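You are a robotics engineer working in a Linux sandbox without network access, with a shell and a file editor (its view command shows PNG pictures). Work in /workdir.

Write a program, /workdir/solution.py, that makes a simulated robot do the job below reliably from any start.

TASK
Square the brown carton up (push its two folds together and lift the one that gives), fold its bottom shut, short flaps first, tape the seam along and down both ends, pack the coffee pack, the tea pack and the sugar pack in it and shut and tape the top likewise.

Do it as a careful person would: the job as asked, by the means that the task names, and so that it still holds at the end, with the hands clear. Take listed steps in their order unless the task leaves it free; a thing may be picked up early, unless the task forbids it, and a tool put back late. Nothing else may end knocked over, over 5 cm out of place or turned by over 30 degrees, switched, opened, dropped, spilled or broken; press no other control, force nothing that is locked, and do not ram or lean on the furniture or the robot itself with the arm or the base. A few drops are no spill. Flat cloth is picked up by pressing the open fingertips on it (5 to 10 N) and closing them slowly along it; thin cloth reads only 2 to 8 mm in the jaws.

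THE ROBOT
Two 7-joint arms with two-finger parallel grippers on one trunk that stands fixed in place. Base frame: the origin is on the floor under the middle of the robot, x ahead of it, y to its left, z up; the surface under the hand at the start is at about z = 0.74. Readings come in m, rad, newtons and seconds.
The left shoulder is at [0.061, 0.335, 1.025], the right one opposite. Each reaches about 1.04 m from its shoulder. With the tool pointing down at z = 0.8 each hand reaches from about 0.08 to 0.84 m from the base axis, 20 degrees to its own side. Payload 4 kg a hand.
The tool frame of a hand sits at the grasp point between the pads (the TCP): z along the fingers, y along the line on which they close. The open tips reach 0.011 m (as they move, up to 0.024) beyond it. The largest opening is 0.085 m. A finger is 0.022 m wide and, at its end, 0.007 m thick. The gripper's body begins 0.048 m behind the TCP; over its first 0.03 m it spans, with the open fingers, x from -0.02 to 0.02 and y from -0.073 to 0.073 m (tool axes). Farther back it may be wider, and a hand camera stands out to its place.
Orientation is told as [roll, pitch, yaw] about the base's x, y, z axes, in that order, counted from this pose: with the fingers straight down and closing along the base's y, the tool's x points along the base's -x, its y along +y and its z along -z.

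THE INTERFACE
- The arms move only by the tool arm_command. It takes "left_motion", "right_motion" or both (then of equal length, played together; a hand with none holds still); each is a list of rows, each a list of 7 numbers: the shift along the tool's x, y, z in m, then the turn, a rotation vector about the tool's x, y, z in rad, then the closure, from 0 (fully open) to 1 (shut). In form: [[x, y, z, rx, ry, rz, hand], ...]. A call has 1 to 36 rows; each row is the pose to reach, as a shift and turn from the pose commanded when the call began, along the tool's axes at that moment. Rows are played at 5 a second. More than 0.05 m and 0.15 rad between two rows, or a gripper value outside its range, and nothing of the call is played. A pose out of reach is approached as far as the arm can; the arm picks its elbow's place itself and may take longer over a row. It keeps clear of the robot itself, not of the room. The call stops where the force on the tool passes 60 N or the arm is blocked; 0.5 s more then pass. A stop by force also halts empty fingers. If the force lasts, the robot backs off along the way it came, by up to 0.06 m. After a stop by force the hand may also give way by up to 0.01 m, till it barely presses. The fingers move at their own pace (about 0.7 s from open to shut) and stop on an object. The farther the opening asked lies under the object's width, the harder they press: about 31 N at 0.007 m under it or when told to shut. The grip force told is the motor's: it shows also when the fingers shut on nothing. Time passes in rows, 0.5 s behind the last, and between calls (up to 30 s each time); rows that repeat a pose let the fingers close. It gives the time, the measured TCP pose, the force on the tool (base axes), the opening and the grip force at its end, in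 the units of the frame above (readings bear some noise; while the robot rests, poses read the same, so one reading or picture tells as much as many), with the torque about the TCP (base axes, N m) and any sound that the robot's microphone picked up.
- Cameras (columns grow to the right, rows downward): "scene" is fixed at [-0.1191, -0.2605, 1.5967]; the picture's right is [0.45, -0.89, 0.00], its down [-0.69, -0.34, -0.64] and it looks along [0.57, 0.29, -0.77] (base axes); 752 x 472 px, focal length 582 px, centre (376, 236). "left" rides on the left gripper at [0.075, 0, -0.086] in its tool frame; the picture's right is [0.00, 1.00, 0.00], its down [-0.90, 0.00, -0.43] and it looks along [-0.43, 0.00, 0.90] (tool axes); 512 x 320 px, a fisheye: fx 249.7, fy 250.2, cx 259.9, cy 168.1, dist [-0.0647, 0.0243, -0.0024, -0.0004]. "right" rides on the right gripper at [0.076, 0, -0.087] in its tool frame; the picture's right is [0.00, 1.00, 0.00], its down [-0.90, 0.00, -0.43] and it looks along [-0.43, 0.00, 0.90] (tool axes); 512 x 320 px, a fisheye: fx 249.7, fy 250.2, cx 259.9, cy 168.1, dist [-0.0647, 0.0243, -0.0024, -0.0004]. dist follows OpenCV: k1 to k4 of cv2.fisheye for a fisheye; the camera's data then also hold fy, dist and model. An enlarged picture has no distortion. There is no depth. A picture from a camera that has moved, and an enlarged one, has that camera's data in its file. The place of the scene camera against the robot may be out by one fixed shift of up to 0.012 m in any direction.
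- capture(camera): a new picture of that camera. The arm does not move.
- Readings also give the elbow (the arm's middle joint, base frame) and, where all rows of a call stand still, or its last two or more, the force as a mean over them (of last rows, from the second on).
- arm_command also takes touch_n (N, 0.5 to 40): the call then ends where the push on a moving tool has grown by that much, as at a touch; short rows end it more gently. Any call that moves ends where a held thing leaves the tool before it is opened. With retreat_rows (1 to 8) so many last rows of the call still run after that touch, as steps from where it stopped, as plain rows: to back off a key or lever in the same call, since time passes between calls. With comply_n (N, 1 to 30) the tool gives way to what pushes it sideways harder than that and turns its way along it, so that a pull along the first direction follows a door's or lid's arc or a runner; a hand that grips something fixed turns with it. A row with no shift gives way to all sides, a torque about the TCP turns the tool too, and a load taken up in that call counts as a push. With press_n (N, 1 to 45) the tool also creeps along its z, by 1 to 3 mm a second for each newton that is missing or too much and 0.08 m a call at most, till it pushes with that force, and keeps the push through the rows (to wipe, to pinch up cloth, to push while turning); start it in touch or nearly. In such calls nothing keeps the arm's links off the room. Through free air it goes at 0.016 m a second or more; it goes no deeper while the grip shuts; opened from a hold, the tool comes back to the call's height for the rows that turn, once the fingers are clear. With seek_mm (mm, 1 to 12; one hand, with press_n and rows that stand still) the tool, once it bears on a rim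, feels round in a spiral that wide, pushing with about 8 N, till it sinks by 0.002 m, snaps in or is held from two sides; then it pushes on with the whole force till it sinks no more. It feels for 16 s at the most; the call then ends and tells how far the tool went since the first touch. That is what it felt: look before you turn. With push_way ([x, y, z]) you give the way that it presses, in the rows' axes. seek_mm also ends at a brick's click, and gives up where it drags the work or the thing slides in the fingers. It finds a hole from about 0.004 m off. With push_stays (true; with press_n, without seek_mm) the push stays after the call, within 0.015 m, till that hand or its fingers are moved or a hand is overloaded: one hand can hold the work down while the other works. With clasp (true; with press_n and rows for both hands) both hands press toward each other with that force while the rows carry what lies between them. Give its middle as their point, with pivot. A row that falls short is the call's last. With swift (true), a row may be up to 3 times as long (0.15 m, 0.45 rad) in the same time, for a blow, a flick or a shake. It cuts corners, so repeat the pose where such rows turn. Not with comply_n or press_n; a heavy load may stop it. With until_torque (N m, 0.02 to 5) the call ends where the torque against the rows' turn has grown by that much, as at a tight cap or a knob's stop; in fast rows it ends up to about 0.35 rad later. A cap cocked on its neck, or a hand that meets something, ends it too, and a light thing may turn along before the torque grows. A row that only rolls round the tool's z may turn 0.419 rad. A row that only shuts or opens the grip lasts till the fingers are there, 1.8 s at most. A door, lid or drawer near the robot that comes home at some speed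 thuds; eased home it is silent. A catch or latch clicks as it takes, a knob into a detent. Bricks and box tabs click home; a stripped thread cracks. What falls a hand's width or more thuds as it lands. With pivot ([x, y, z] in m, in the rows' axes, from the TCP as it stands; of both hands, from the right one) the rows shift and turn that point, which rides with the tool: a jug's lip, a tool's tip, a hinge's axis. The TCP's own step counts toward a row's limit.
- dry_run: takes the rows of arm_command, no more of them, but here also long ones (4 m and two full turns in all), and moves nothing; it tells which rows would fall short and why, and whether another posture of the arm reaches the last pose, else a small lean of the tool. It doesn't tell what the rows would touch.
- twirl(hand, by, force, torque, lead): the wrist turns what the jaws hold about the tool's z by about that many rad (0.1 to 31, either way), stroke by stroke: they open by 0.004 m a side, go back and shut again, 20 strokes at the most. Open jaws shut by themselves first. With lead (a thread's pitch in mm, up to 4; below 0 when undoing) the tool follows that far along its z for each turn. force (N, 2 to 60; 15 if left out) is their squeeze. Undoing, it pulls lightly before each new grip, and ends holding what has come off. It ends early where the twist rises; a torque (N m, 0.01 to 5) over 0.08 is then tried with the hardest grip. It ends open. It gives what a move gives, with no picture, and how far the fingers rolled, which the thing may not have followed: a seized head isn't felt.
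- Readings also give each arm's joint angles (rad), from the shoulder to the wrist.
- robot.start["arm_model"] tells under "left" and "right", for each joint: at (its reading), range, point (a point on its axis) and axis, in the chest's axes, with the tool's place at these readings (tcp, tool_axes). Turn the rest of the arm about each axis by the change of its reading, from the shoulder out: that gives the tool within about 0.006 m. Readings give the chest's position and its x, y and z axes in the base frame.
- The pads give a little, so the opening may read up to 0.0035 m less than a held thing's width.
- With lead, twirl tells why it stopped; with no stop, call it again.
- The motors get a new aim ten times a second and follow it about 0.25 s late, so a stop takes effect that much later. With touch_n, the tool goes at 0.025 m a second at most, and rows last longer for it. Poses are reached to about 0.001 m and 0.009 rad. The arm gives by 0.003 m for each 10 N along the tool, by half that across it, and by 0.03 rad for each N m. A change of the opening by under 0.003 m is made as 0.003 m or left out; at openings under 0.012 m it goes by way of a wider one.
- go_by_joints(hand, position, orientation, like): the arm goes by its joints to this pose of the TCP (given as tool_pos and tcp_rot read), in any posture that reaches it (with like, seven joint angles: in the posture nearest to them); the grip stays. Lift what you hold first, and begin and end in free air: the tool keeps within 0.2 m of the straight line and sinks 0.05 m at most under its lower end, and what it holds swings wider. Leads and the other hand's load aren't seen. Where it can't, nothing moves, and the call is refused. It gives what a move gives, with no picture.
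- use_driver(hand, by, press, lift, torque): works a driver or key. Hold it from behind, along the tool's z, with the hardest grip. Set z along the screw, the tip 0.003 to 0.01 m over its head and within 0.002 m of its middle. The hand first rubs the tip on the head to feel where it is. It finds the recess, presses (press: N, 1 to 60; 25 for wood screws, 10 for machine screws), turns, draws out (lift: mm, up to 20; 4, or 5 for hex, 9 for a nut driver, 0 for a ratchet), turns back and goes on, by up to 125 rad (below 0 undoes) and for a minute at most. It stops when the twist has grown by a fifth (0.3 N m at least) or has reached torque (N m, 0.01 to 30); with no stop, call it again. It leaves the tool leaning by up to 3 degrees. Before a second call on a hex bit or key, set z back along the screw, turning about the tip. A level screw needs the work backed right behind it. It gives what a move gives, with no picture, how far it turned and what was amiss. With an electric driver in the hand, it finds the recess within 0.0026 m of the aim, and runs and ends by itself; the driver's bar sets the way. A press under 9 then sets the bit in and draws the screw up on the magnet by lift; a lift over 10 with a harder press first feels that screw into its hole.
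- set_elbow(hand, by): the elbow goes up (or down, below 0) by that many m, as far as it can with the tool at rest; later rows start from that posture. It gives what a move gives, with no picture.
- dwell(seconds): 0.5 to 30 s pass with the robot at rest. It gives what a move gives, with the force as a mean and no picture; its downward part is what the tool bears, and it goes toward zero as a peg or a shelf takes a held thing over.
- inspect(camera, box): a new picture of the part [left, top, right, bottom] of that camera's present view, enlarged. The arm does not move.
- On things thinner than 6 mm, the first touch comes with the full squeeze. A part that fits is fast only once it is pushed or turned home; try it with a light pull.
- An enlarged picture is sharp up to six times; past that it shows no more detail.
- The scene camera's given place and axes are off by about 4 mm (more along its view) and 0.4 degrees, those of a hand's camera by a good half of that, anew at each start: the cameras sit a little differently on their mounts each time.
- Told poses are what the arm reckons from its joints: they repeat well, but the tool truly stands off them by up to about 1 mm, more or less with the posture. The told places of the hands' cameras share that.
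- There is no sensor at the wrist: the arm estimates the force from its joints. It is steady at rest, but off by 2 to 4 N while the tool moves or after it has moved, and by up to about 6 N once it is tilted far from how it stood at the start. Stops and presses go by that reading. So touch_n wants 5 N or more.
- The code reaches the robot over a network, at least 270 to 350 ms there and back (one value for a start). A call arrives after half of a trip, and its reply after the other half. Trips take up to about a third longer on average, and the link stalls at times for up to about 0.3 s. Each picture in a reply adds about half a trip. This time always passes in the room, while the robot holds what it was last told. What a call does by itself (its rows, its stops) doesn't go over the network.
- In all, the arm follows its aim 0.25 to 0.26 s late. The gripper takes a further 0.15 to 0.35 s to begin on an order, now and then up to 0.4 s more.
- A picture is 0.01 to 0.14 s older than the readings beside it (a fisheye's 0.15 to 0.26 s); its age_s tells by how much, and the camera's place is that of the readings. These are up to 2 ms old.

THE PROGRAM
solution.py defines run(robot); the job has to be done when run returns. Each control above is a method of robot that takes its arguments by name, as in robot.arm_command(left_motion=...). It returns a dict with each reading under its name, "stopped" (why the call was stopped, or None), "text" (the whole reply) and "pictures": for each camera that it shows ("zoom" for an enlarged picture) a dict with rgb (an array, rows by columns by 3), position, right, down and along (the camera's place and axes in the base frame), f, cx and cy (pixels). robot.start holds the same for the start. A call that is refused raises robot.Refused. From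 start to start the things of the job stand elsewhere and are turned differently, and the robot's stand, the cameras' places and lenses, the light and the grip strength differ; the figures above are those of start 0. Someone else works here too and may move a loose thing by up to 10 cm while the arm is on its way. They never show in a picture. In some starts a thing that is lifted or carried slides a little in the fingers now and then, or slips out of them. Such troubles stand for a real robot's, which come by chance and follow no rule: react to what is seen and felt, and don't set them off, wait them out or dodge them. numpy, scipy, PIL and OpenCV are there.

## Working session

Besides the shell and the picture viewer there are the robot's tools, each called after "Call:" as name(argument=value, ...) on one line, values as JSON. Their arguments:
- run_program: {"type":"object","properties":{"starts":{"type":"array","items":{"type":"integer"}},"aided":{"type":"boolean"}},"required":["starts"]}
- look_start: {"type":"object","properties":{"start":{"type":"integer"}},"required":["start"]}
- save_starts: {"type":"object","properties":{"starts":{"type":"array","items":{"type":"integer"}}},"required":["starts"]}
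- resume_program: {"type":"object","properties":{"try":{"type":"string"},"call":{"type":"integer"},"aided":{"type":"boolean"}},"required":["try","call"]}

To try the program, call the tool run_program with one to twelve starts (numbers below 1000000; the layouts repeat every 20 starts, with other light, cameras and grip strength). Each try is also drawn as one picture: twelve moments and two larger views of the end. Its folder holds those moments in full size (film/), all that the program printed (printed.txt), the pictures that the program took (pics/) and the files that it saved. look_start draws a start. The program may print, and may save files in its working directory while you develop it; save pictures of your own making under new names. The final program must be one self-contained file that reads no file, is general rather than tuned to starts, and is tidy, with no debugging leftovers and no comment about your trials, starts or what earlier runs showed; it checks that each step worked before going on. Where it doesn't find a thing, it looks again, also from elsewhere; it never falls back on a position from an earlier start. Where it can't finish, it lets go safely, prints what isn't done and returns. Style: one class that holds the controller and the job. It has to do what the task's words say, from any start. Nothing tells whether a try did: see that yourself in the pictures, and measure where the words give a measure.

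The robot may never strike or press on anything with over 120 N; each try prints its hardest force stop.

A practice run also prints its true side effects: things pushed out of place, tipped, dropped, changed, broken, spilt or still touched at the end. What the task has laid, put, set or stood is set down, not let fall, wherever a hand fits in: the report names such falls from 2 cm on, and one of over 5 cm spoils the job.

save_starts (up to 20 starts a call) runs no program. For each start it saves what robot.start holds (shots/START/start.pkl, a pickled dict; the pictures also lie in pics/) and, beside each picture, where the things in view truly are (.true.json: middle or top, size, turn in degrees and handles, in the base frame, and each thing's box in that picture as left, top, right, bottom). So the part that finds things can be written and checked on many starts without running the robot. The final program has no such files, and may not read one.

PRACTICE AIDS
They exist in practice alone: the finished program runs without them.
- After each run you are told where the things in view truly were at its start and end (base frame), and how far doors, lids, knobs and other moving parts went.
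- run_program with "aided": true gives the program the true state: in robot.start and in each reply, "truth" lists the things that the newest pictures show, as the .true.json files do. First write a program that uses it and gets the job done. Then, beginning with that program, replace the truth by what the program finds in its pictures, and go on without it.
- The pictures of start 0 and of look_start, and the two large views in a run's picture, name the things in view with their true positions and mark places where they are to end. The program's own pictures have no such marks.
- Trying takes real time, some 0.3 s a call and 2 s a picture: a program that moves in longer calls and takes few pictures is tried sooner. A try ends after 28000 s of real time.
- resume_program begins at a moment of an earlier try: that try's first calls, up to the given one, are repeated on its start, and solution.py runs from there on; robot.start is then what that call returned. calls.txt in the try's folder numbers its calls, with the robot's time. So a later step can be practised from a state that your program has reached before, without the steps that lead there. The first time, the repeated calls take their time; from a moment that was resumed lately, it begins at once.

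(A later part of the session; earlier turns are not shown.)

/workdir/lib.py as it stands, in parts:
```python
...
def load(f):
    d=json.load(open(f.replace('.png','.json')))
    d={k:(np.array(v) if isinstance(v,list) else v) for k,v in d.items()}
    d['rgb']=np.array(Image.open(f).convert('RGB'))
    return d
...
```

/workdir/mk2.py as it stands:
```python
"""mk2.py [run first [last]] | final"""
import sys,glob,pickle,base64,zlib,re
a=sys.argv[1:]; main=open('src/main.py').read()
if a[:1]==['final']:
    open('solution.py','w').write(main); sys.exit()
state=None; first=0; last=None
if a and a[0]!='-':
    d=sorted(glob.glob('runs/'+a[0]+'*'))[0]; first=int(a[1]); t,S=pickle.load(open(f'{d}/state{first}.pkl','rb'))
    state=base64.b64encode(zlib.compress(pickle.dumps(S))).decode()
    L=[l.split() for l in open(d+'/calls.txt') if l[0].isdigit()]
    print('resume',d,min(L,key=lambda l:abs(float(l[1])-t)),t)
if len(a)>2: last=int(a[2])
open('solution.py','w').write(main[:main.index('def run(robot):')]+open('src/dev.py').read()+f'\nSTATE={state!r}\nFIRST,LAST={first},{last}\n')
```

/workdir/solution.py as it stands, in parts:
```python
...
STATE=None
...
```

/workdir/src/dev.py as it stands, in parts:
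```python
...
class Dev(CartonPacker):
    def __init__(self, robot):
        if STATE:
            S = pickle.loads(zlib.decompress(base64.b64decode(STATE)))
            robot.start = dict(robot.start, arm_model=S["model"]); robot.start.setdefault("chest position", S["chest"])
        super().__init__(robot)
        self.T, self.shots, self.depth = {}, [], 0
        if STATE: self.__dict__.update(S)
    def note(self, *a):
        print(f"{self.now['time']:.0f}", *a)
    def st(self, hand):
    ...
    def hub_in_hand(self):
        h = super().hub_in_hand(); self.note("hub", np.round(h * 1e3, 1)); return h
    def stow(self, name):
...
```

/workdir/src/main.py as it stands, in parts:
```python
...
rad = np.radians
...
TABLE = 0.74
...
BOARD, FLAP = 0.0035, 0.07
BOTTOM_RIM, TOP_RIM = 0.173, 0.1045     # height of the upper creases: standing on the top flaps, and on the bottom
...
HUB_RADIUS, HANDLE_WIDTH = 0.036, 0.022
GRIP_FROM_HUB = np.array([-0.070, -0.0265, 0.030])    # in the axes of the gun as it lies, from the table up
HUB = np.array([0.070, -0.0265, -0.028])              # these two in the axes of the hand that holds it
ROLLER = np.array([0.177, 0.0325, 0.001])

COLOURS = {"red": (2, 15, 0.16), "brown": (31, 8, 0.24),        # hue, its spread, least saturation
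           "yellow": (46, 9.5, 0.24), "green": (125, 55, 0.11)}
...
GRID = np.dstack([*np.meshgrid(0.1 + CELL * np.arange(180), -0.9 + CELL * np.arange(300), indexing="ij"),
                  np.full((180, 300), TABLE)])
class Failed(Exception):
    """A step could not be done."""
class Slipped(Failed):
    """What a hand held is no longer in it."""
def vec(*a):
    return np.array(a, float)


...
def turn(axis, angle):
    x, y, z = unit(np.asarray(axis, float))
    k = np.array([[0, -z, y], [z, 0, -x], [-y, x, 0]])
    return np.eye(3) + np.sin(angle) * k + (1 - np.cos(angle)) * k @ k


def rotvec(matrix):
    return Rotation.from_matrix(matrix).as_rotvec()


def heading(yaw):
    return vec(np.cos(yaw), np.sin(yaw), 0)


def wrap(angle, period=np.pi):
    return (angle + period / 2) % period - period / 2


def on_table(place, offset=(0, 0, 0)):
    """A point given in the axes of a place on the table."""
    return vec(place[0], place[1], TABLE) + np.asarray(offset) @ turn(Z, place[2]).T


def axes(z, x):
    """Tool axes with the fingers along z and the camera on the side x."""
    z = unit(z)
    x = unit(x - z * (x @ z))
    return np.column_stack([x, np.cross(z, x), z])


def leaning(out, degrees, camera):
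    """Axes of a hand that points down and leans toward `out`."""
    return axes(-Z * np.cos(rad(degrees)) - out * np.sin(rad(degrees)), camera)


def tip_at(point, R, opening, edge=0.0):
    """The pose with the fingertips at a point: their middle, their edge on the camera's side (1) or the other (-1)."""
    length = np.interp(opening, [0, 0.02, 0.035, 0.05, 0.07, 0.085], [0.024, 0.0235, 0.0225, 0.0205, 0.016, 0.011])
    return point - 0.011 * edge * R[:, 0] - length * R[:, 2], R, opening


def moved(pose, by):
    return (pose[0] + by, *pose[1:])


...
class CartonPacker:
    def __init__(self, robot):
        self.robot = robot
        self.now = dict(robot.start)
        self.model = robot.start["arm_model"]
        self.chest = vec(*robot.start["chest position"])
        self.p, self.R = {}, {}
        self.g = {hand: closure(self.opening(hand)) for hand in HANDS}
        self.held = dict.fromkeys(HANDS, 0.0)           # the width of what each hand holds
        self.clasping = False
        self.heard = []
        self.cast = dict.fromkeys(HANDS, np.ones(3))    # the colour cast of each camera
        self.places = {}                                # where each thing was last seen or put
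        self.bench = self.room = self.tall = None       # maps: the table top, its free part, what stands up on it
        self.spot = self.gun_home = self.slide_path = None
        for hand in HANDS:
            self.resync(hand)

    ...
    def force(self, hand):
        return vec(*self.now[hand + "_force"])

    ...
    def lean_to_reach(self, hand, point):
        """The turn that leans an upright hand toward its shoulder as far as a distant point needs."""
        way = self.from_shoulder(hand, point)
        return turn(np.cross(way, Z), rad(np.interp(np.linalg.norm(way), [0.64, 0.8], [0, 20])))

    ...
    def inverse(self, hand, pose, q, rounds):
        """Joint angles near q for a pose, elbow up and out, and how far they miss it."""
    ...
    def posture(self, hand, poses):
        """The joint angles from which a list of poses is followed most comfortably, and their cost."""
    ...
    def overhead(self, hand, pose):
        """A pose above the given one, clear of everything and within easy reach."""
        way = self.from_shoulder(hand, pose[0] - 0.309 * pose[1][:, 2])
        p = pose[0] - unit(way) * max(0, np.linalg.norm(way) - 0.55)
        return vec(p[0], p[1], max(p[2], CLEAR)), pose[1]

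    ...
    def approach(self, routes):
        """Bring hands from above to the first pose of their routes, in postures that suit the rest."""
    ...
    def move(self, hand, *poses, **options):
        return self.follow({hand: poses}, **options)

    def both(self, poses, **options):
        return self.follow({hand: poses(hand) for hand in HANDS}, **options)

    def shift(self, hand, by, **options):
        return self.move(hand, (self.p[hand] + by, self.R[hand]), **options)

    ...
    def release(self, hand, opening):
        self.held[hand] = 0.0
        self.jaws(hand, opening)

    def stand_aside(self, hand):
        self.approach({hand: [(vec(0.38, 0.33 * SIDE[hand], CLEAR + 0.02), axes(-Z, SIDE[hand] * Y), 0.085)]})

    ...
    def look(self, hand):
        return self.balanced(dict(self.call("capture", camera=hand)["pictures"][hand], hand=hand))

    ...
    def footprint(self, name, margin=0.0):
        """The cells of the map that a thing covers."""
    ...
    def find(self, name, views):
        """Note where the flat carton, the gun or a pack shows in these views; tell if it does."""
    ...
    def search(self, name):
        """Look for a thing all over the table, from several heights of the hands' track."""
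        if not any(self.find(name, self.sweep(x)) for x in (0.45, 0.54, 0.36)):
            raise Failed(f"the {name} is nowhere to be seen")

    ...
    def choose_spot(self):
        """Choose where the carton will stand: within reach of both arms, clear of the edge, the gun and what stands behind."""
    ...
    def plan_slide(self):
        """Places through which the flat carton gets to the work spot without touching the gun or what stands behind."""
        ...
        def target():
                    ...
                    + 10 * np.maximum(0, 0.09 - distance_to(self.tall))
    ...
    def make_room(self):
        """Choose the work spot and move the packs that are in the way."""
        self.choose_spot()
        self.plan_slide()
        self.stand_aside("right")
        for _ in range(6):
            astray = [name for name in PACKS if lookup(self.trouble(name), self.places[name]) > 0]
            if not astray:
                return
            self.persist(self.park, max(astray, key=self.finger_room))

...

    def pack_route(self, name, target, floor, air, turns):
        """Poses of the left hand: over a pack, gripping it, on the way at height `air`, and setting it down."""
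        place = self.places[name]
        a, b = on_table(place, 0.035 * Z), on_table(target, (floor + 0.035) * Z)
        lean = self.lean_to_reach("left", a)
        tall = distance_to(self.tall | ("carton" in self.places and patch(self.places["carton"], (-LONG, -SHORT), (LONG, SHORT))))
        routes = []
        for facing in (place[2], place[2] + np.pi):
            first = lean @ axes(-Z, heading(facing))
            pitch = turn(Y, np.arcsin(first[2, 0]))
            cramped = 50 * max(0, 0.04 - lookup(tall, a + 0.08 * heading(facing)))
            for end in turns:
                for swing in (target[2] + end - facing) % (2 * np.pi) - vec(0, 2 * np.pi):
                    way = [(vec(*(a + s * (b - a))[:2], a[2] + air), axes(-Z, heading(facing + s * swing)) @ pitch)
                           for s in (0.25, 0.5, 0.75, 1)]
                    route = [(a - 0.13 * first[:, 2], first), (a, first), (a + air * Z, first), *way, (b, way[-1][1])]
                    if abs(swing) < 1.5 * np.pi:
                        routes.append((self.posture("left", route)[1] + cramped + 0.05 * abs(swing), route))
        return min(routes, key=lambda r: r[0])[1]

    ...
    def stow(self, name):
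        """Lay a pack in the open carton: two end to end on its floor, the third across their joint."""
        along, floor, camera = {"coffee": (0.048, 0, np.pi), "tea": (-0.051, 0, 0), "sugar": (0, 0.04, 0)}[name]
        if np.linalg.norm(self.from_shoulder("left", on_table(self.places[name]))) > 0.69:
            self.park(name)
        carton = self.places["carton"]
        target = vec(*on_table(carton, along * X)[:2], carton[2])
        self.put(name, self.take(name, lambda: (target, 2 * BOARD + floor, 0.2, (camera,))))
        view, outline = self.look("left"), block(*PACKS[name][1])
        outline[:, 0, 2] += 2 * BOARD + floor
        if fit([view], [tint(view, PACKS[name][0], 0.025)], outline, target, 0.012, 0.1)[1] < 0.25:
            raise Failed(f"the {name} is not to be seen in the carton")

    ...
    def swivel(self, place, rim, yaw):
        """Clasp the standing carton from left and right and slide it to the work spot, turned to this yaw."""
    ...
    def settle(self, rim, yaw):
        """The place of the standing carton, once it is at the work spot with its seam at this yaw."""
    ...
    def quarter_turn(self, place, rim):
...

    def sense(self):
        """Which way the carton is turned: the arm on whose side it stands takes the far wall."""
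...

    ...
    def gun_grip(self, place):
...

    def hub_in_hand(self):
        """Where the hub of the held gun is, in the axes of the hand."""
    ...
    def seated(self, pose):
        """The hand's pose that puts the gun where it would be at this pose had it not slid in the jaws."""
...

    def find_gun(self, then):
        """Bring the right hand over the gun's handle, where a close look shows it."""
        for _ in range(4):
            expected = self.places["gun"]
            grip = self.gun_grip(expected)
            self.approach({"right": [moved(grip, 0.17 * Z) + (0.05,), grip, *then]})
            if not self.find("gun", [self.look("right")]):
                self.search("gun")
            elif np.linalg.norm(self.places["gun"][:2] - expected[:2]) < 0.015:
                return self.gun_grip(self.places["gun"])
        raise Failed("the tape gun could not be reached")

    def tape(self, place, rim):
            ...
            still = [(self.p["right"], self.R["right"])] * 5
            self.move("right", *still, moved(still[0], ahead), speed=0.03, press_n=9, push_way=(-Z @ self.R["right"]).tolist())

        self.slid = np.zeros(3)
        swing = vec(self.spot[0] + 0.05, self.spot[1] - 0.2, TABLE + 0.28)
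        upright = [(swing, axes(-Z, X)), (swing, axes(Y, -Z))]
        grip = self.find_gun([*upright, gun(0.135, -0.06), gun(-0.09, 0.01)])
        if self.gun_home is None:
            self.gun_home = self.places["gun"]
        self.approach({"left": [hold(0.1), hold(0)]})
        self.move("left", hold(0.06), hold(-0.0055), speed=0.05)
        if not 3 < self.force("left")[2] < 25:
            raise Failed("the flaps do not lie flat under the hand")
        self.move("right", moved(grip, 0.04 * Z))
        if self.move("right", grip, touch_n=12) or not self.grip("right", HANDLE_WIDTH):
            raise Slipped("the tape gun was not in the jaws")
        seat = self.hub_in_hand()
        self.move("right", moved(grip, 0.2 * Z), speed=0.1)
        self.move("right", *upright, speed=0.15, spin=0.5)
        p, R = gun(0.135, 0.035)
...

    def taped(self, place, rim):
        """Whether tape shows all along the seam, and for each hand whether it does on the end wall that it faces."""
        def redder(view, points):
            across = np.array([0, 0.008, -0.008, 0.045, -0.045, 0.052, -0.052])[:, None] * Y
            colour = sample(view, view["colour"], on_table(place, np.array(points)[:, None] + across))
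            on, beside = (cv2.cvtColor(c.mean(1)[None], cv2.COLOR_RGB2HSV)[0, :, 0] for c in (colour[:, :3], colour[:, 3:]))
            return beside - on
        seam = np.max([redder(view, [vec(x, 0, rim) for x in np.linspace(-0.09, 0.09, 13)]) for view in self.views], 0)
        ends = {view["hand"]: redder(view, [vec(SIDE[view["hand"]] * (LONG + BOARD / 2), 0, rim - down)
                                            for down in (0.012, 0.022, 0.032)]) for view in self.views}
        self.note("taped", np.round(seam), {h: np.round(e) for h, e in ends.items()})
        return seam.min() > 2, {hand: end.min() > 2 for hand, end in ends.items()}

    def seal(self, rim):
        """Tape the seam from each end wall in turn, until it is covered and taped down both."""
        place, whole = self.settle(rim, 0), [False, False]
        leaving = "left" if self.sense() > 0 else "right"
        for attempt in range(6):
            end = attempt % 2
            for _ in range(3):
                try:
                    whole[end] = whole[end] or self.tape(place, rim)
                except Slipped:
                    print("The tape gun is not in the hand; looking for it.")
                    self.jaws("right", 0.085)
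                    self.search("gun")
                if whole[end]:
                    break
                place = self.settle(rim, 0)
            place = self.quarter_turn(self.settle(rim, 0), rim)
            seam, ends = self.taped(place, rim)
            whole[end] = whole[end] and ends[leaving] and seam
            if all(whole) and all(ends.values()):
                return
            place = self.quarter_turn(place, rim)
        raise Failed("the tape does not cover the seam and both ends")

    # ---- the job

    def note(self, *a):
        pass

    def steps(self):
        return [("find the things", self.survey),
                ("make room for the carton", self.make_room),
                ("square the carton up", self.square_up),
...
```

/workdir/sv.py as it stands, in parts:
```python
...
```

View /workdir/tmp/a.png

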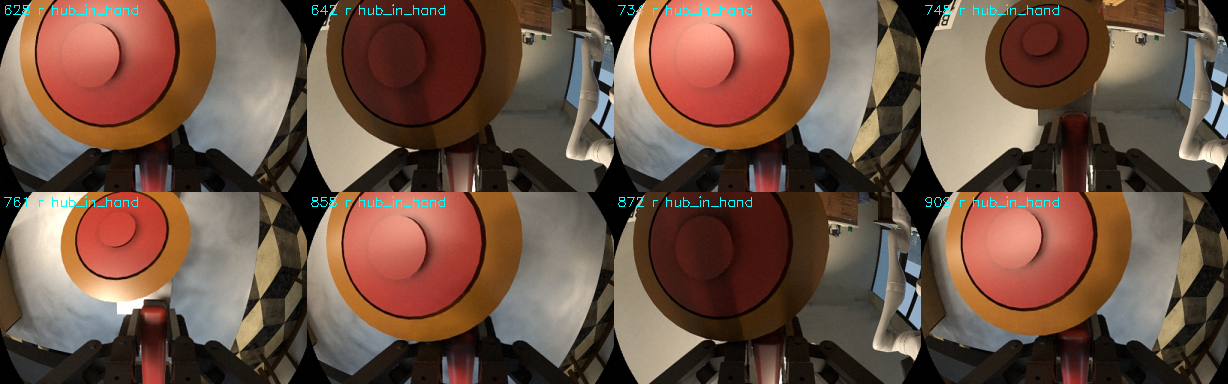

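```bash
cd /workdir
python3 - <<'EOF'
import re
s=open('src/main.py').read()

# packs: grip off-centre
s=s.replace('''    def pack_route(self, name, target, floor, air, turns):
        """Poses of the left hand: over a pack, gripping it, on the way at height `air`, and setting it down."""
        place = self.places[name]
        a, b = on_table(place, 0.035 * Z), on_table(target, (floor + 0.035) * Z)
        lean = self.lean_to_reach("left", a)
''','''    def pack_route(self, name, target, floor, air, turns, offset=0.0):
        """Poses of the left hand: over a pack, gripping it, on the way at height `air`, and setting it down.

        At the end the camera's side is turned by one of `turns` from the target; the grip is `offset` toward that side.
        """
        place = self.places[name]
        lean = self.lean_to_reach("left", on_table(place))
''')
s=s.replace('''            first = lean @ axes(-Z, heading(facing))
''','''            a, first = on_table(place, 0.035 * Z) + offset * heading(facing), lean @ axes(-Z, heading(facing))
''')
s=s.replace('''            for end in turns:
                for swing''','''            for end in turns:
                b = on_table(target, (floor + 0.035) * Z) + offset * heading(target[2] + end)
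                for swing''')
s=s.replace('''        along, floor, camera = {"coffee": (0.048, 0, np.pi), "tea": (-0.051, 0, 0), "sugar": (0, 0.04, 0)}[name]''',
'''        along, floor, camera, offset = {"coffee": (0.047, 0, np.pi, 0.011), "tea": (-0.049, 0, 0, 0.013),
                                        "sugar": (-0.006, 0.04, 0, -0.012)}[name]''')
s=s.replace("lambda: (target, 2 * BOARD + floor, 0.2, (camera,))","lambda: (target, 2 * BOARD + floor, 0.2, (camera,), offset)")

a=s.index("    def find_gun(self, then):"); b=s.index("    def taped(self")
s=s[:a]+'''    def swing(self):
        """Poses that turn the gun from lying at its home to upright, its nose always just over the table."""
        start, flat = self.gun_grip(self.gun_home)
        end, poses = vec(start[0] + 0.03, self.spot[1] - 0.27, 0), []
        for share in np.linspace(0, 1, 9):
            R = Rotation.from_rotvec(share * rotvec(axes(Y, -Z) @ flat.T)).as_matrix() @ flat
            poses.append((vec(*(start + share * (end - start))[:2], TABLE + 0.02 - (GUN_CORNERS @ R[2]).min()), R))
        return poses

    def find_gun(self, then):
        """Bring the right hand over the gun's handle, where a close look shows it."""
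        for _ in range(4):
            expected = self.places["gun"]
            grip = self.gun_grip(expected)
            self.approach({"right": [moved(grip, 0.17 * Z) + (0.05,), grip, *then]})
            if not self.find("gun", [self.look("right")]):
                self.search("gun")
            elif np.linalg.norm(self.places["gun"][:2] - expected[:2]) < 0.015:
                return
        raise Failed("the tape gun could not be reached")

    def grip_gun(self):
        grip = self.gun_grip(self.places["gun"])
        self.move("right", moved(grip, 0.04 * Z))
        if self.move("right", grip, touch_n=12) or not self.grip("right", HANDLE_WIDTH):
            raise Slipped("the tape gun is not in the jaws")
        self.seat, self.slid = self.hub_in_hand(), np.zeros(3)

    def gun_sits_well(self):
        self.slid = np.clip(self.hub_in_hand() - self.seat, -0.02, 0.02)
        return abs(self.slid).max() < 0.008

    def lay_gun_down(self):
        """Set the held gun down at its home, from just above."""
        self.gun_sits_well()
        grip = self.seated(self.gun_grip(self.gun_home))
        self.move("right", moved(grip, -0.012 * Z), touch_n=10)
        self.release("right", 0.05)
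        self.move("right", moved(grip, 0.17 * Z))
        self.places["gun"] = self.gun_home

    def gun_at_home(self):
        return (abs(wrap(self.places["gun"] - self.gun_home, 2 * np.pi)) < (0.02, 0.02, 0.15)).all()

    def bring_gun_home(self):
        home = self.gun_grip(self.gun_home)
        self.find_gun([home])
        while not self.gun_at_home():
            up = Z * (0.02 if abs(wrap(self.places["gun"][2] - self.gun_home[2], 2 * np.pi)) < 0.5 else 0.2)
            self.grip_gun()
            self.move("right", (self.p["right"] + up, self.R["right"]), moved(home, up), moved(home, 0.02 * Z), speed=0.12)
            self.lay_gun_down()
            self.find_gun([home])

    def tape(self, rim, end):
        """Lay one strip up the far end wall and along the seam, and note whether it ran unbroken."""
        def hold(up):
            return tip_at(on_table(place, vec(-0.06, 0, rim + up)), leaning(-X, 25, X), 0.06, -1)

        def gun(x, up, y=0.0):
            R = turn(Z, place[2]) @ axes(Y, -Z)
            return self.seated((on_table(place, vec(x, y, rim + up)) - R @ ROLLER, R))

        def roll_to(x):
            ahead = (x - (self.p["right"] + self.R["right"] @ ROLLER - on_table(place)) @ heading(place[2])) * heading(place[2])
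            still = [(self.p["right"], self.R["right"])] * 5
            self.move("right", *still, moved(still[0], ahead), speed=0.03, press_n=9, push_way=(-Z @ self.R["right"]).tolist())

        place, swing, self.slid = self.settle(rim, 0), self.swing(), np.zeros(3)
        low = 0.035 - rim
        self.find_gun([*swing, gun(0.13, low), gun(-0.09, 0.01)])
        if not self.gun_at_home():
            raise Slipped("the tape gun is not at its place")
        self.approach({"left": [hold(0.1), hold(0)]})
        self.move("left", hold(0.06), hold(-0.0055), speed=0.05)
        if not 3 < self.force("left")[2] < 25:
            raise Failed("the flaps do not lie flat under the hand")
        self.grip_gun()
        self.move("right", *swing, speed=0.12, spin=0.5)
        if self.gun_sits_well():
            self.move("right", gun(0.13, low, -0.13), gun(0.13, low), gun(0.13, -0.062), speed=0.12)
            if self.gun_sits_well():
                self.move("right", gun(0.119, -0.062), gun(0.103, -0.052), gun(0.103, -0.042), speed=0.02)
                self.heard = []
                self.move("right", gun(0.103, 0.005), gun(0.102, 0.016), gun(0.092, 0.012), speed=0.02)
                roll_to(0.03)
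                self.move("left", hold(0.03), moved(hold(0.12), 0.22 * Y))
                roll_to(-0.088)
                self.strips[end] = "snap" not in self.heard and self.heard.count("rip") >= 6
                self.shift("right", 0.025 * Z, speed=0.05)
                p, R = gun(-0.07, 0.12)
                self.move("right", (p, turn(Y, rad(25)) @ R), speed=0.08)     # drawn away and tipped, the tape parts at the blade
                self.move("right", gun(-0.04, 0.05, -0.1), gun(-0.02, 0.02, -0.2), swing[-1], speed=0.15)
            else:
                self.move("right", gun(0.13, low + 0.01), gun(0.13, low + 0.01, -0.13), swing[-1], speed=0.1)
        self.move("right", *swing[::-1], speed=0.12, spin=0.5)
        self.lay_gun_down()
        if not (self.find("gun", [self.look("right")]) and self.gun_at_home()):
            raise Slipped("the tape gun is not at its place")

'''+s[b:]
a=s.index("    def seal(self, rim):"); b=s.index("    # ---- the job")
s=s[:a]+'''    def lay_strip(self, rim, end):
        for _ in range(6):
            try:
                if self.places["gun"] is None:
                    self.search("gun")
                    self.bring_gun_home()
                if not self.strips[end]:
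                    self.tape(rim, end)
                if self.strips[end]:
                    return
            except Slipped as reason:
                print(f"The hands look for the tape gun, because {reason}.")
                self.release("right", 0.06)
                self.places["gun"] = None
        raise Failed("no unbroken strip of tape could be laid")

    def seal(self, rim):
        """Tape the seam from each end wall in turn, until it is covered and taped down both."""
        self.strips = [False, False]
        leaving = "left" if self.sense() > 0 else "right"
        for attempt in range(6):
            end = attempt % 2
            if not self.strips[end]:
                self.lay_strip(rim, end)
            place = self.quarter_turn(self.settle(rim, 0), rim)
            seam, ends = self.taped(place, rim)
            self.strips[end] = ends[leaving] and seam
            if all(self.strips) and all(ends.values()):
                return
            self.swivel(place, rim, (1 + self.sense()) * np.pi / 2)
        raise Failed("the tape does not cover the seam and both ends")

'''+s[b:]
s=s.replace("return seam.min() > 2, {hand: end.min() > 2 for hand, end in ends.items()}","return np.median(seam) > 1, {hand: np.median(end) > 1 for hand, end in ends.items()}")
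s=s.replace('''ROLLER = np.array([0.177, 0.0325, 0.001])
''','''ROLLER = np.array([0.177, 0.0325, 0.001])
GUN_CORNERS = np.array([[0.19, 0.04, 0.03], [0.18, 0.0, 0.03], [0.1, -0.075, 0.03]])
''').replace("# these two in the axes","# these three in the axes")
s=s.replace('''        self.spot = self.gun_home = self.slide_path = None
''','''        self.spot = self.gun_home = self.slide_path = self.views = self.seat = None
        self.slid = np.zeros(3)                         # how far the gun's hub has moved since it was gripped
        self.strips = [False, False]                    # whether a whole strip was laid from each end of the seam
''')
s=s.replace('''        self.choose_spot()
        self.plan_slide()
        self.stand_aside("right")''','''        self.gun_home = self.places["gun"]
        self.choose_spot()
        self.plan_slide()
        self.stand_aside("right")''')
open('src/main.py','w').write(s)

d=open('src/dev.py').read()
d=d.replace('''self.note("hub", np.round(h * 1e3, 1))''','''self.note("hub", np.round(h * 1e3, 1), "T", np.round(vec(*self.now["right_ft_torque"]) @ self.R["right"], 2), "grip", self.now["right_grip_force"])''')
d=d.replace('''        if STATE: self.__dict__.update(S)
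''','''        if STATE: self.__dict__.update(S)
        if STATE and self.gun_home is None and "gun" in self.places: self.gun_home = self.places["gun"]
''')
open('src/dev.py','w').write(d)
EOF
cat off.py | head -40; cat tmp/t4.py | head -30; python3 tmp/t4.py 2>/dev/null | head -24 | cut -c1-200
```

```text
import sys,pickle
import numpy as np
exec(open('/workdir/dev/ctl.py').read())
class R0: pass
def ctl(n=5):
    r=R0(); r.start=pickle.load(open(f'/workdir/shots/{n}/start.pkl','rb')); return Ctl(r)
def track(j,hand,poses,q=None,show=True):
    if q is None: q,_=j.posture(hand,*poses[0][:2])
    low,high=np.array(j.model[hand]['range']).T; out=[];worst=9;wm=0
    for p in poses:
        q,m=j.inverse(hand,p[0],p[1],q,20); out.append(q); worst=min(worst,np.minimum(q-low,high-q).min()); wm=max(wm,m)
    if show: print(hand,'margin %.2f miss %.4f'%(worst,wm),np.round(out[0],1),np.round(out[len(out)//2],1),np.round(out[-1],1))
    return out
import json,glob,numpy as np
for n in range(20):
    T={}
    for f in sorted(glob.glob(f'shots/{n}/pics/*.true.json')):
        d=json.load(open(f))
        for t in (d if isinstance(d,list) else d['things']): T[t['name']]=t
    def s(k,off=0,key='centre'):
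        if k not in T: return '      --       '
        t=T[k]; c=t[key] if key=='centre' else t[key][0]
        return '%.2f %5.2f %4d'%(c[0]+off,c[1],t['yaw'])
    c=T.get('brown carton') or {'yaw':0,'centre':[0,0]}; a=np.radians(c['yaw']); c['centre']=[c['centre'][0]+0.07*np.cos(a),c['centre'][1]+0.07*np.sin(a)]; c['yaw']+=90
    print('%2d'%n,'L',s('carton leaflet',-0.096),'|C',s('brown carton'),'|G',s('red tape gun',key='handles'),'|',s('coffee pack'),'|',s('tea pack'),'|',s('sugar pack'),'|B',s('serving board'),[k for k in T if not any(w in k for w in ('carton','pack','gun','board','setting'))])
 0 L 0.61 -0.10  -94 |C 0.34 -0.07   -6 |G       --        | 0.53  0.17 -167 | 0.36  0.20 -129 | 0.53  0.27  118 |B 0.43  0.52  -90 []
 1 L 0.65 -0.11  -98 |C 0.41 -0.20   21 |G 0.44 -0.50    3 | 0.38  0.07   88 | 0.36  0.18 -127 | 0.50  0.08  101 |B 0.48  0.41  -90 []
 2 L       --        |C 0.60 -0.08    4 |G 0.44 -0.36    3 | 0.44  0.18   91 | 0.70  0.23  -75 | 0.56  0.23 -179 |B 0.58  0.52  -90 []
 3 L 0.73 -0.23  -91 |C 0.49 -0.32    8 |G 0.43 -0.60    1 | 0.44  0.13 -164 | 0.61 -0.09  145 | 0.47 -0.06  156 |B 0.53  0.36  -90 []
 4 L       --        |C 0.45 -0.23  -23 |G 0.41 -0.55   16 | 0.40  0.05   16 | 0.35  0.19   96 | 0.51  0.11  -91 |B       --        []
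 5 L 0.67 -0.15  -92 |C 0.46 -0.12   14 |G 0.36 -0.42    0 | 0.32  0.22  125 | 0.45  0.13  -40 | 0.67  0.16  117 |B 0.48  0.47  -90 []
 6 L 0.74 -0.18  -90 |C       --        |G       --        | 0.49  0.11    6 | 0.49  0.20  -88 | 0.66  0.05  102 |B       --        []
 7 L       --        |C 0.53 -0.18   36 |G 0.59 -0.55    9 | 0.43  0.09 -125 | 0.61  0.07  173 | 0.65  0.20   62 |B       --        []
 8 L       --        |C 0.56 -0.14    9 |G       --        | 0.41  0.09   87 | 0.47  0.20 -149 | 0.68  0.10  -84 |B       --        []
 9 L 0.73 -0.10  -92 |C 0.48 -0.09   36 |G       --        | 0.52  0.15  -46 | 0.65  0.25  115 | 0.64  0.12   24 |B 0.53  0.47  -90 []
10 L       --        |C 0.41 -0.18    3 |G       --        | 0.40  0.17   95 | 0.56  0.08  105 | 0.68  0.17  131 |B 0.53  0.41  -90 []
11 L 0.80 -0.24  -96 |C       --        |G 0.51 -0.54   10 | 0.48  0.04  -29 | 0.64  0.10  -83 | 0.74  0.05   76 |B 0.63  0.36  -90 []
12 L 0.69 -0.14  -90 |C 0.53 -0.13  -13 |G 0.43 -0.45   25 | 0.37  0.11    2 | 0.36  0.23  166 | 0.53  0.14  -40 |B 0.48  0.47  -90 []
13 L       --        |C 0.51 -0.17  -20 |G       --        | 0.44  0.06 -172 | 0.49  0.19   65 | 0.68  0.15 -170 |B 0.53  0.41  -90 []
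14 L 0.67 -0.08  -84 |C 0.49 -0.16   -3 |G 0.54 -0.48    5 | 0.39  0.13   52 | 0.46  0.24   15 | 0.65  0.22 -135 |B 0.53  0.47  -90 []
15 L 0.66 -0.38  -89 |C 0.43 -0.22  -10 |G 0.38 -0.62   12 | 0.37  0.01  171 | 0.56  0.07  -80 | 0.35  0.10   10 |B 0.48  0.32  -90 []
16 L       --        |C 0.48 -0.17  -10 |G       --        | 0.34  0.18   42 | 0.45  0.08   96 | 0.55  0.09 -145 |B       --        []
17 L       --        |C 0.54 -0.14   -1 |G       --        | 0.39  0.18  109 | 0.51  0.19  -45 | 0.73  0.13   21 |B       --        []
18 L 0.60 -0.28  -91 |C 0.45 -0.21    3 |G 0.33 -0.52   -9 | 0.28  0.10   50 | 0.39  0.07  136 | 0.58  0.07  178 |B 0.43  0.36  -90 []
19 L       --        |C 0.47 -0.07    9 |G 0.46 -0.39    5 | 0.40  0.17  105 | 0.64  0.20  -14 | 0.67 -0.03  -90 |B 0.53  0.47  -90 []
```

```bash
cd /workdir; cat > tmp/ik1.py <<'EOF'
import pickle,numpy as np
exec(open('src/main.py').read())
class R0: pass
r=R0(); r.start=pickle.load(open('shots/5/start.pkl','rb')); j=CartonPacker(r)
low,high=np.array(j.model['right']['range']).T
for name,h,yaw,edge,foot in [(1,(.44,-.5),3,.255,.68),(2,(.44,-.36),3,.355,.75),(3,(.43,-.6),1,.305,.73),(5,(.36,-.42),0,.255,.7),(7,(.59,-.55),9,.355,.75),(11,(.51,-.54),10,.405,.8),(12,(.43,-.45),25,.255,.69),(14,(.54,-.48),5,.305,.68),(15,(.38,-.62),12,.255,.66),(18,(.33,-.52),-9,.205,.6)]:
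    yaw=rad(yaw); hub=vec(*h,0)+turn(Z,yaw)@vec(.131,.0265,0); j.gun_home=j.places['gun']=vec(hub[0],hub[1],yaw)
    bg=GRID[j.footprint('gun')][:,1].max()+.3; x=max(.39,min(max(.45,edge+.125),foot-.22)); y=max(bg,0.383-np.sqrt(.655**2-(x-.06)**2)); j.spot=vec(x,y,TABLE)
    place=vec(x,y,0); out=[]
    for rim in (BOTTOM_RIM,TOP_RIM):
        def gun(x,up,y=0.): R=axes(Y,-Z); return (on_table(place,vec(x,y,rim+up))-R@ROLLER,R)
        sw=j.swing(); lo=.035-rim; grip=j.gun_grip(j.gun_home)
        route=[moved(grip,.17*Z),grip,*sw,gun(.13,lo,-.13),gun(.13,lo),gun(.1,.01),gun(0,.01),gun(-.09,.01),(gun(-.07,.12)[0],turn(Y,rad(25))@axes(Y,-Z)),gun(-.04,.05,-.1),gun(-.02,.02,-.2),sw[-1]]
        q,c=j.posture('right',[j.overhead('right',route[0]),*route]); m=[]
        for p in route:
            q,e=j.inverse('right',p,q,15); g=np.minimum(q-low,high-q); m.append((g.min(),g.argmin()+1,e))
        k=int(np.argmin([a[0] for a in m])); out.append(f"cost {c:.2f} margin {m[k][0]:.2f} j{m[k][1]} at {k} miss {max(a[2] for a in m):.4f}")
    print(name,np.round(j.spot[:2],3),*out,sep=' | ')
print(np.round([p for p,R in sw],3))
EOF
python3 tmp/ik1.py
```

```text
1 | [ 0.45  -0.115] | cost 0.81 margin 0.11 j6 at 7 miss 0.0000 | cost 0.81 margin 0.11 j6 at 7 miss 0.0000
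2 | [0.48  0.025] | cost 0.29 margin 0.36 j6 at 7 miss 0.0000 | cost 0.31 margin 0.36 j6 at 7 miss 0.0000
3 | [ 0.45  -0.143] | cost 1.36 margin 0.00 j6 at 7 miss 0.0000 | cost 1.36 margin 0.00 j6 at 7 miss 0.0000
5 | [ 0.45 -0.04] | cost 0.41 margin 0.32 j4 at 15 miss 0.0000 | cost 0.46 margin 0.29 j4 at 15 miss 0.0000
7 | [ 0.48 -0.12] | cost 32.45 margin 0.00 j4 at 4 miss 0.3163 | cost 32.45 margin 0.00 j4 at 4 miss 0.3163
11 | [ 0.53  -0.073] | cost 6.57 margin 0.00 j6 at 6 miss 0.0503 | cost 6.57 margin 0.00 j6 at 6 miss 0.0503
12 | [ 0.45 -0.02] | cost 0.54 margin 0.21 j6 at 7 miss 0.0000 | cost 0.54 margin 0.21 j6 at 7 miss 0.0000
14 | [ 0.45 -0.09] | cost 13.52 margin 0.00 j4 at 6 miss 0.1123 | cost 13.52 margin 0.00 j4 at 6 miss 0.1123
15 | [ 0.44  -0.151] | cost 1.04 margin 0.03 j6 at 7 miss 0.0000 | cost 1.04 margin 0.03 j6 at 7 miss 0.0000
18 | [ 0.39 -0.16] | cost 0.62 margin 0.18 j6 at 8 miss 0.0000 | cost 0.62 margin 0.18 j6 at 8 miss 0.0000
[[ 0.39  -0.53   0.79 ]
 [ 0.394 -0.517  0.826]
 [ 0.398 -0.505  0.861]
 [ 0.401 -0.492  0.893]
 [ 0.405 -0.48   0.92 ]
 [ 0.409 -0.467  0.941]
 [ 0.413 -0.455  0.953]
 [ 0.416 -0.442  0.956]
 [ 0.42  -0.43   0.95 ]]
```

```bash
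cd /workdir; python3 - <<'EOF'
s=open('src/main.py').read()
a=s.index("    def swing(self):"); b=s.index("    def find_gun(self")
s=s[:a]+'''    def swing(self):
        """Poses that turn the gun from lying at its home to upright, its nose always just over the table."""
        start = self.gun_grip(self.gun_home)[0]
        end, poses = vec(min(start[0], 0.45), self.spot[1] - 0.23, 0), []
        for share, pitch in ((0, 0), (0.25, 3), (0.5, 10), (0.7, 22), (0.85, 38), (0.95, 55), (1, 72), (1, 90)):
            nose = heading(self.gun_home[2] * (1 - share) - share * np.pi / 2)
            R = axes(-Z, nose) @ turn(Y, -rad(pitch))
            poses.append((vec(*(start + share * (end - start))[:2], TABLE + 0.02 - (GUN_CORNERS @ R[2]).min()), R))
        return poses

'''+s[b:]
open('src/main.py','w').write(s)
EOF
echo "print(np.round(sw[-1][1],2), np.round(axes(Y,-Z),2))" >> tmp/ik1.py; python3 tmp/ik1.py
```

```text
1 | [ 0.45  -0.115] | cost 0.47 margin 0.29 j6 at 17 miss 0.0000 | cost 0.39 margin 0.32 j6 at 17 miss 0.0000
2 | [0.48  0.025] | cost 0.29 margin 0.41 j6 at 17 miss 0.0000 | cost 0.31 margin 0.40 j4 at 14 miss 0.0000
3 | [ 0.45  -0.143] | cost 0.52 margin 0.26 j6 at 17 miss 0.0000 | cost 0.44 margin 0.29 j6 at 17 miss 0.0000
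5 | [ 0.45 -0.04] | cost 0.41 margin 0.32 j4 at 14 miss 0.0000 | cost 0.46 margin 0.29 j4 at 14 miss 0.0000
7 | [ 0.48 -0.12] | cost 0.48 margin 0.28 j6 at 17 miss 0.0000 | cost 0.41 margin 0.31 j6 at 17 miss 0.0000
11 | [ 0.53  -0.073] | cost 0.41 margin 0.32 j6 at 17 miss 0.0000 | cost 0.36 margin 0.34 j6 at 17 miss 0.0000
12 | [ 0.45 -0.02] | cost 0.42 margin 0.32 j4 at 14 miss 0.0000 | cost 0.47 margin 0.29 j4 at 14 miss 0.0000
14 | [ 0.45 -0.09] | cost 0.43 margin 0.31 j6 at 17 miss 0.0000 | cost 0.40 margin 0.31 j4 at 14 miss 0.0000
15 | [ 0.44  -0.151] | cost 0.53 margin 0.26 j6 at 17 miss 0.0000 | cost 0.46 margin 0.28 j6 at 17 miss 0.0000
18 | [ 0.39 -0.16] | cost 0.58 margin 0.24 j4 at 14 miss 0.0000 | cost 0.60 margin 0.21 j4 at 14 miss 0.0000
[[ 0.39  -0.53   0.79 ]
 [ 0.39  -0.495  0.8  ]
 [ 0.39  -0.46   0.823]
 [ 0.39  -0.432  0.859]
 [ 0.39  -0.411  0.901]
 [ 0.39  -0.397  0.933]
 [ 0.39  -0.39   0.95 ]
 [ 0.39  -0.39   0.95 ]]
[[ 0. -1. -0.]
 [-0. -0.  1.]
 [-1.  0. -0.]] [[-0. -1.  0.]
 [-0.  0.  1.]
 [-1.  0.  0.]]
```

```bash
cd /workdir; python3 mk2.py; cat > lg.py <<'EOF'
"""lg.py run [start [from to] [grep]] : compact view of dev logs"""
import sys,glob,re
a=sys.argv[1:]
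ds=sorted(glob.glob(f'runs/{a[0]}*'+(f'_start{a[1]}' if len(a)>1 and a[1]!='-' else '')))
for d in ds:
    L=open(d+'/log.txt').read().split('\n')
    L=[re.sub(r'STOP stopped in row \d+ \((\w)\w+ hand\): the held thing left the tool.*',r'left-tool(\1)',l).replace(', ',',').replace('  . ','') for l in L if l and not l.startswith('Done')]
    if len(a)>=4 and a[2][0].isdigit():
        t=0
        for l in L:
            if l[0].isdigit(): t=float(l.split()[0])
            if float(a[2])<=t<=float(a[3]) and (len(a)<5 or re.search(a[4],l)): print(l[:190])
    else:
        print('##',d[5:],L[-1].split()[0])
        pat=a[2] if len(a)>2 else r'^The|^Stopped|REFUSED|reach|STOP|thud|False|carton\?|cost .* ([2-9]\.|\d\d+\.)\d+$'
        for l in L:
            if re.search(pat,l): print('  ',l[:190])
EOF
```

```text
(no output)
```

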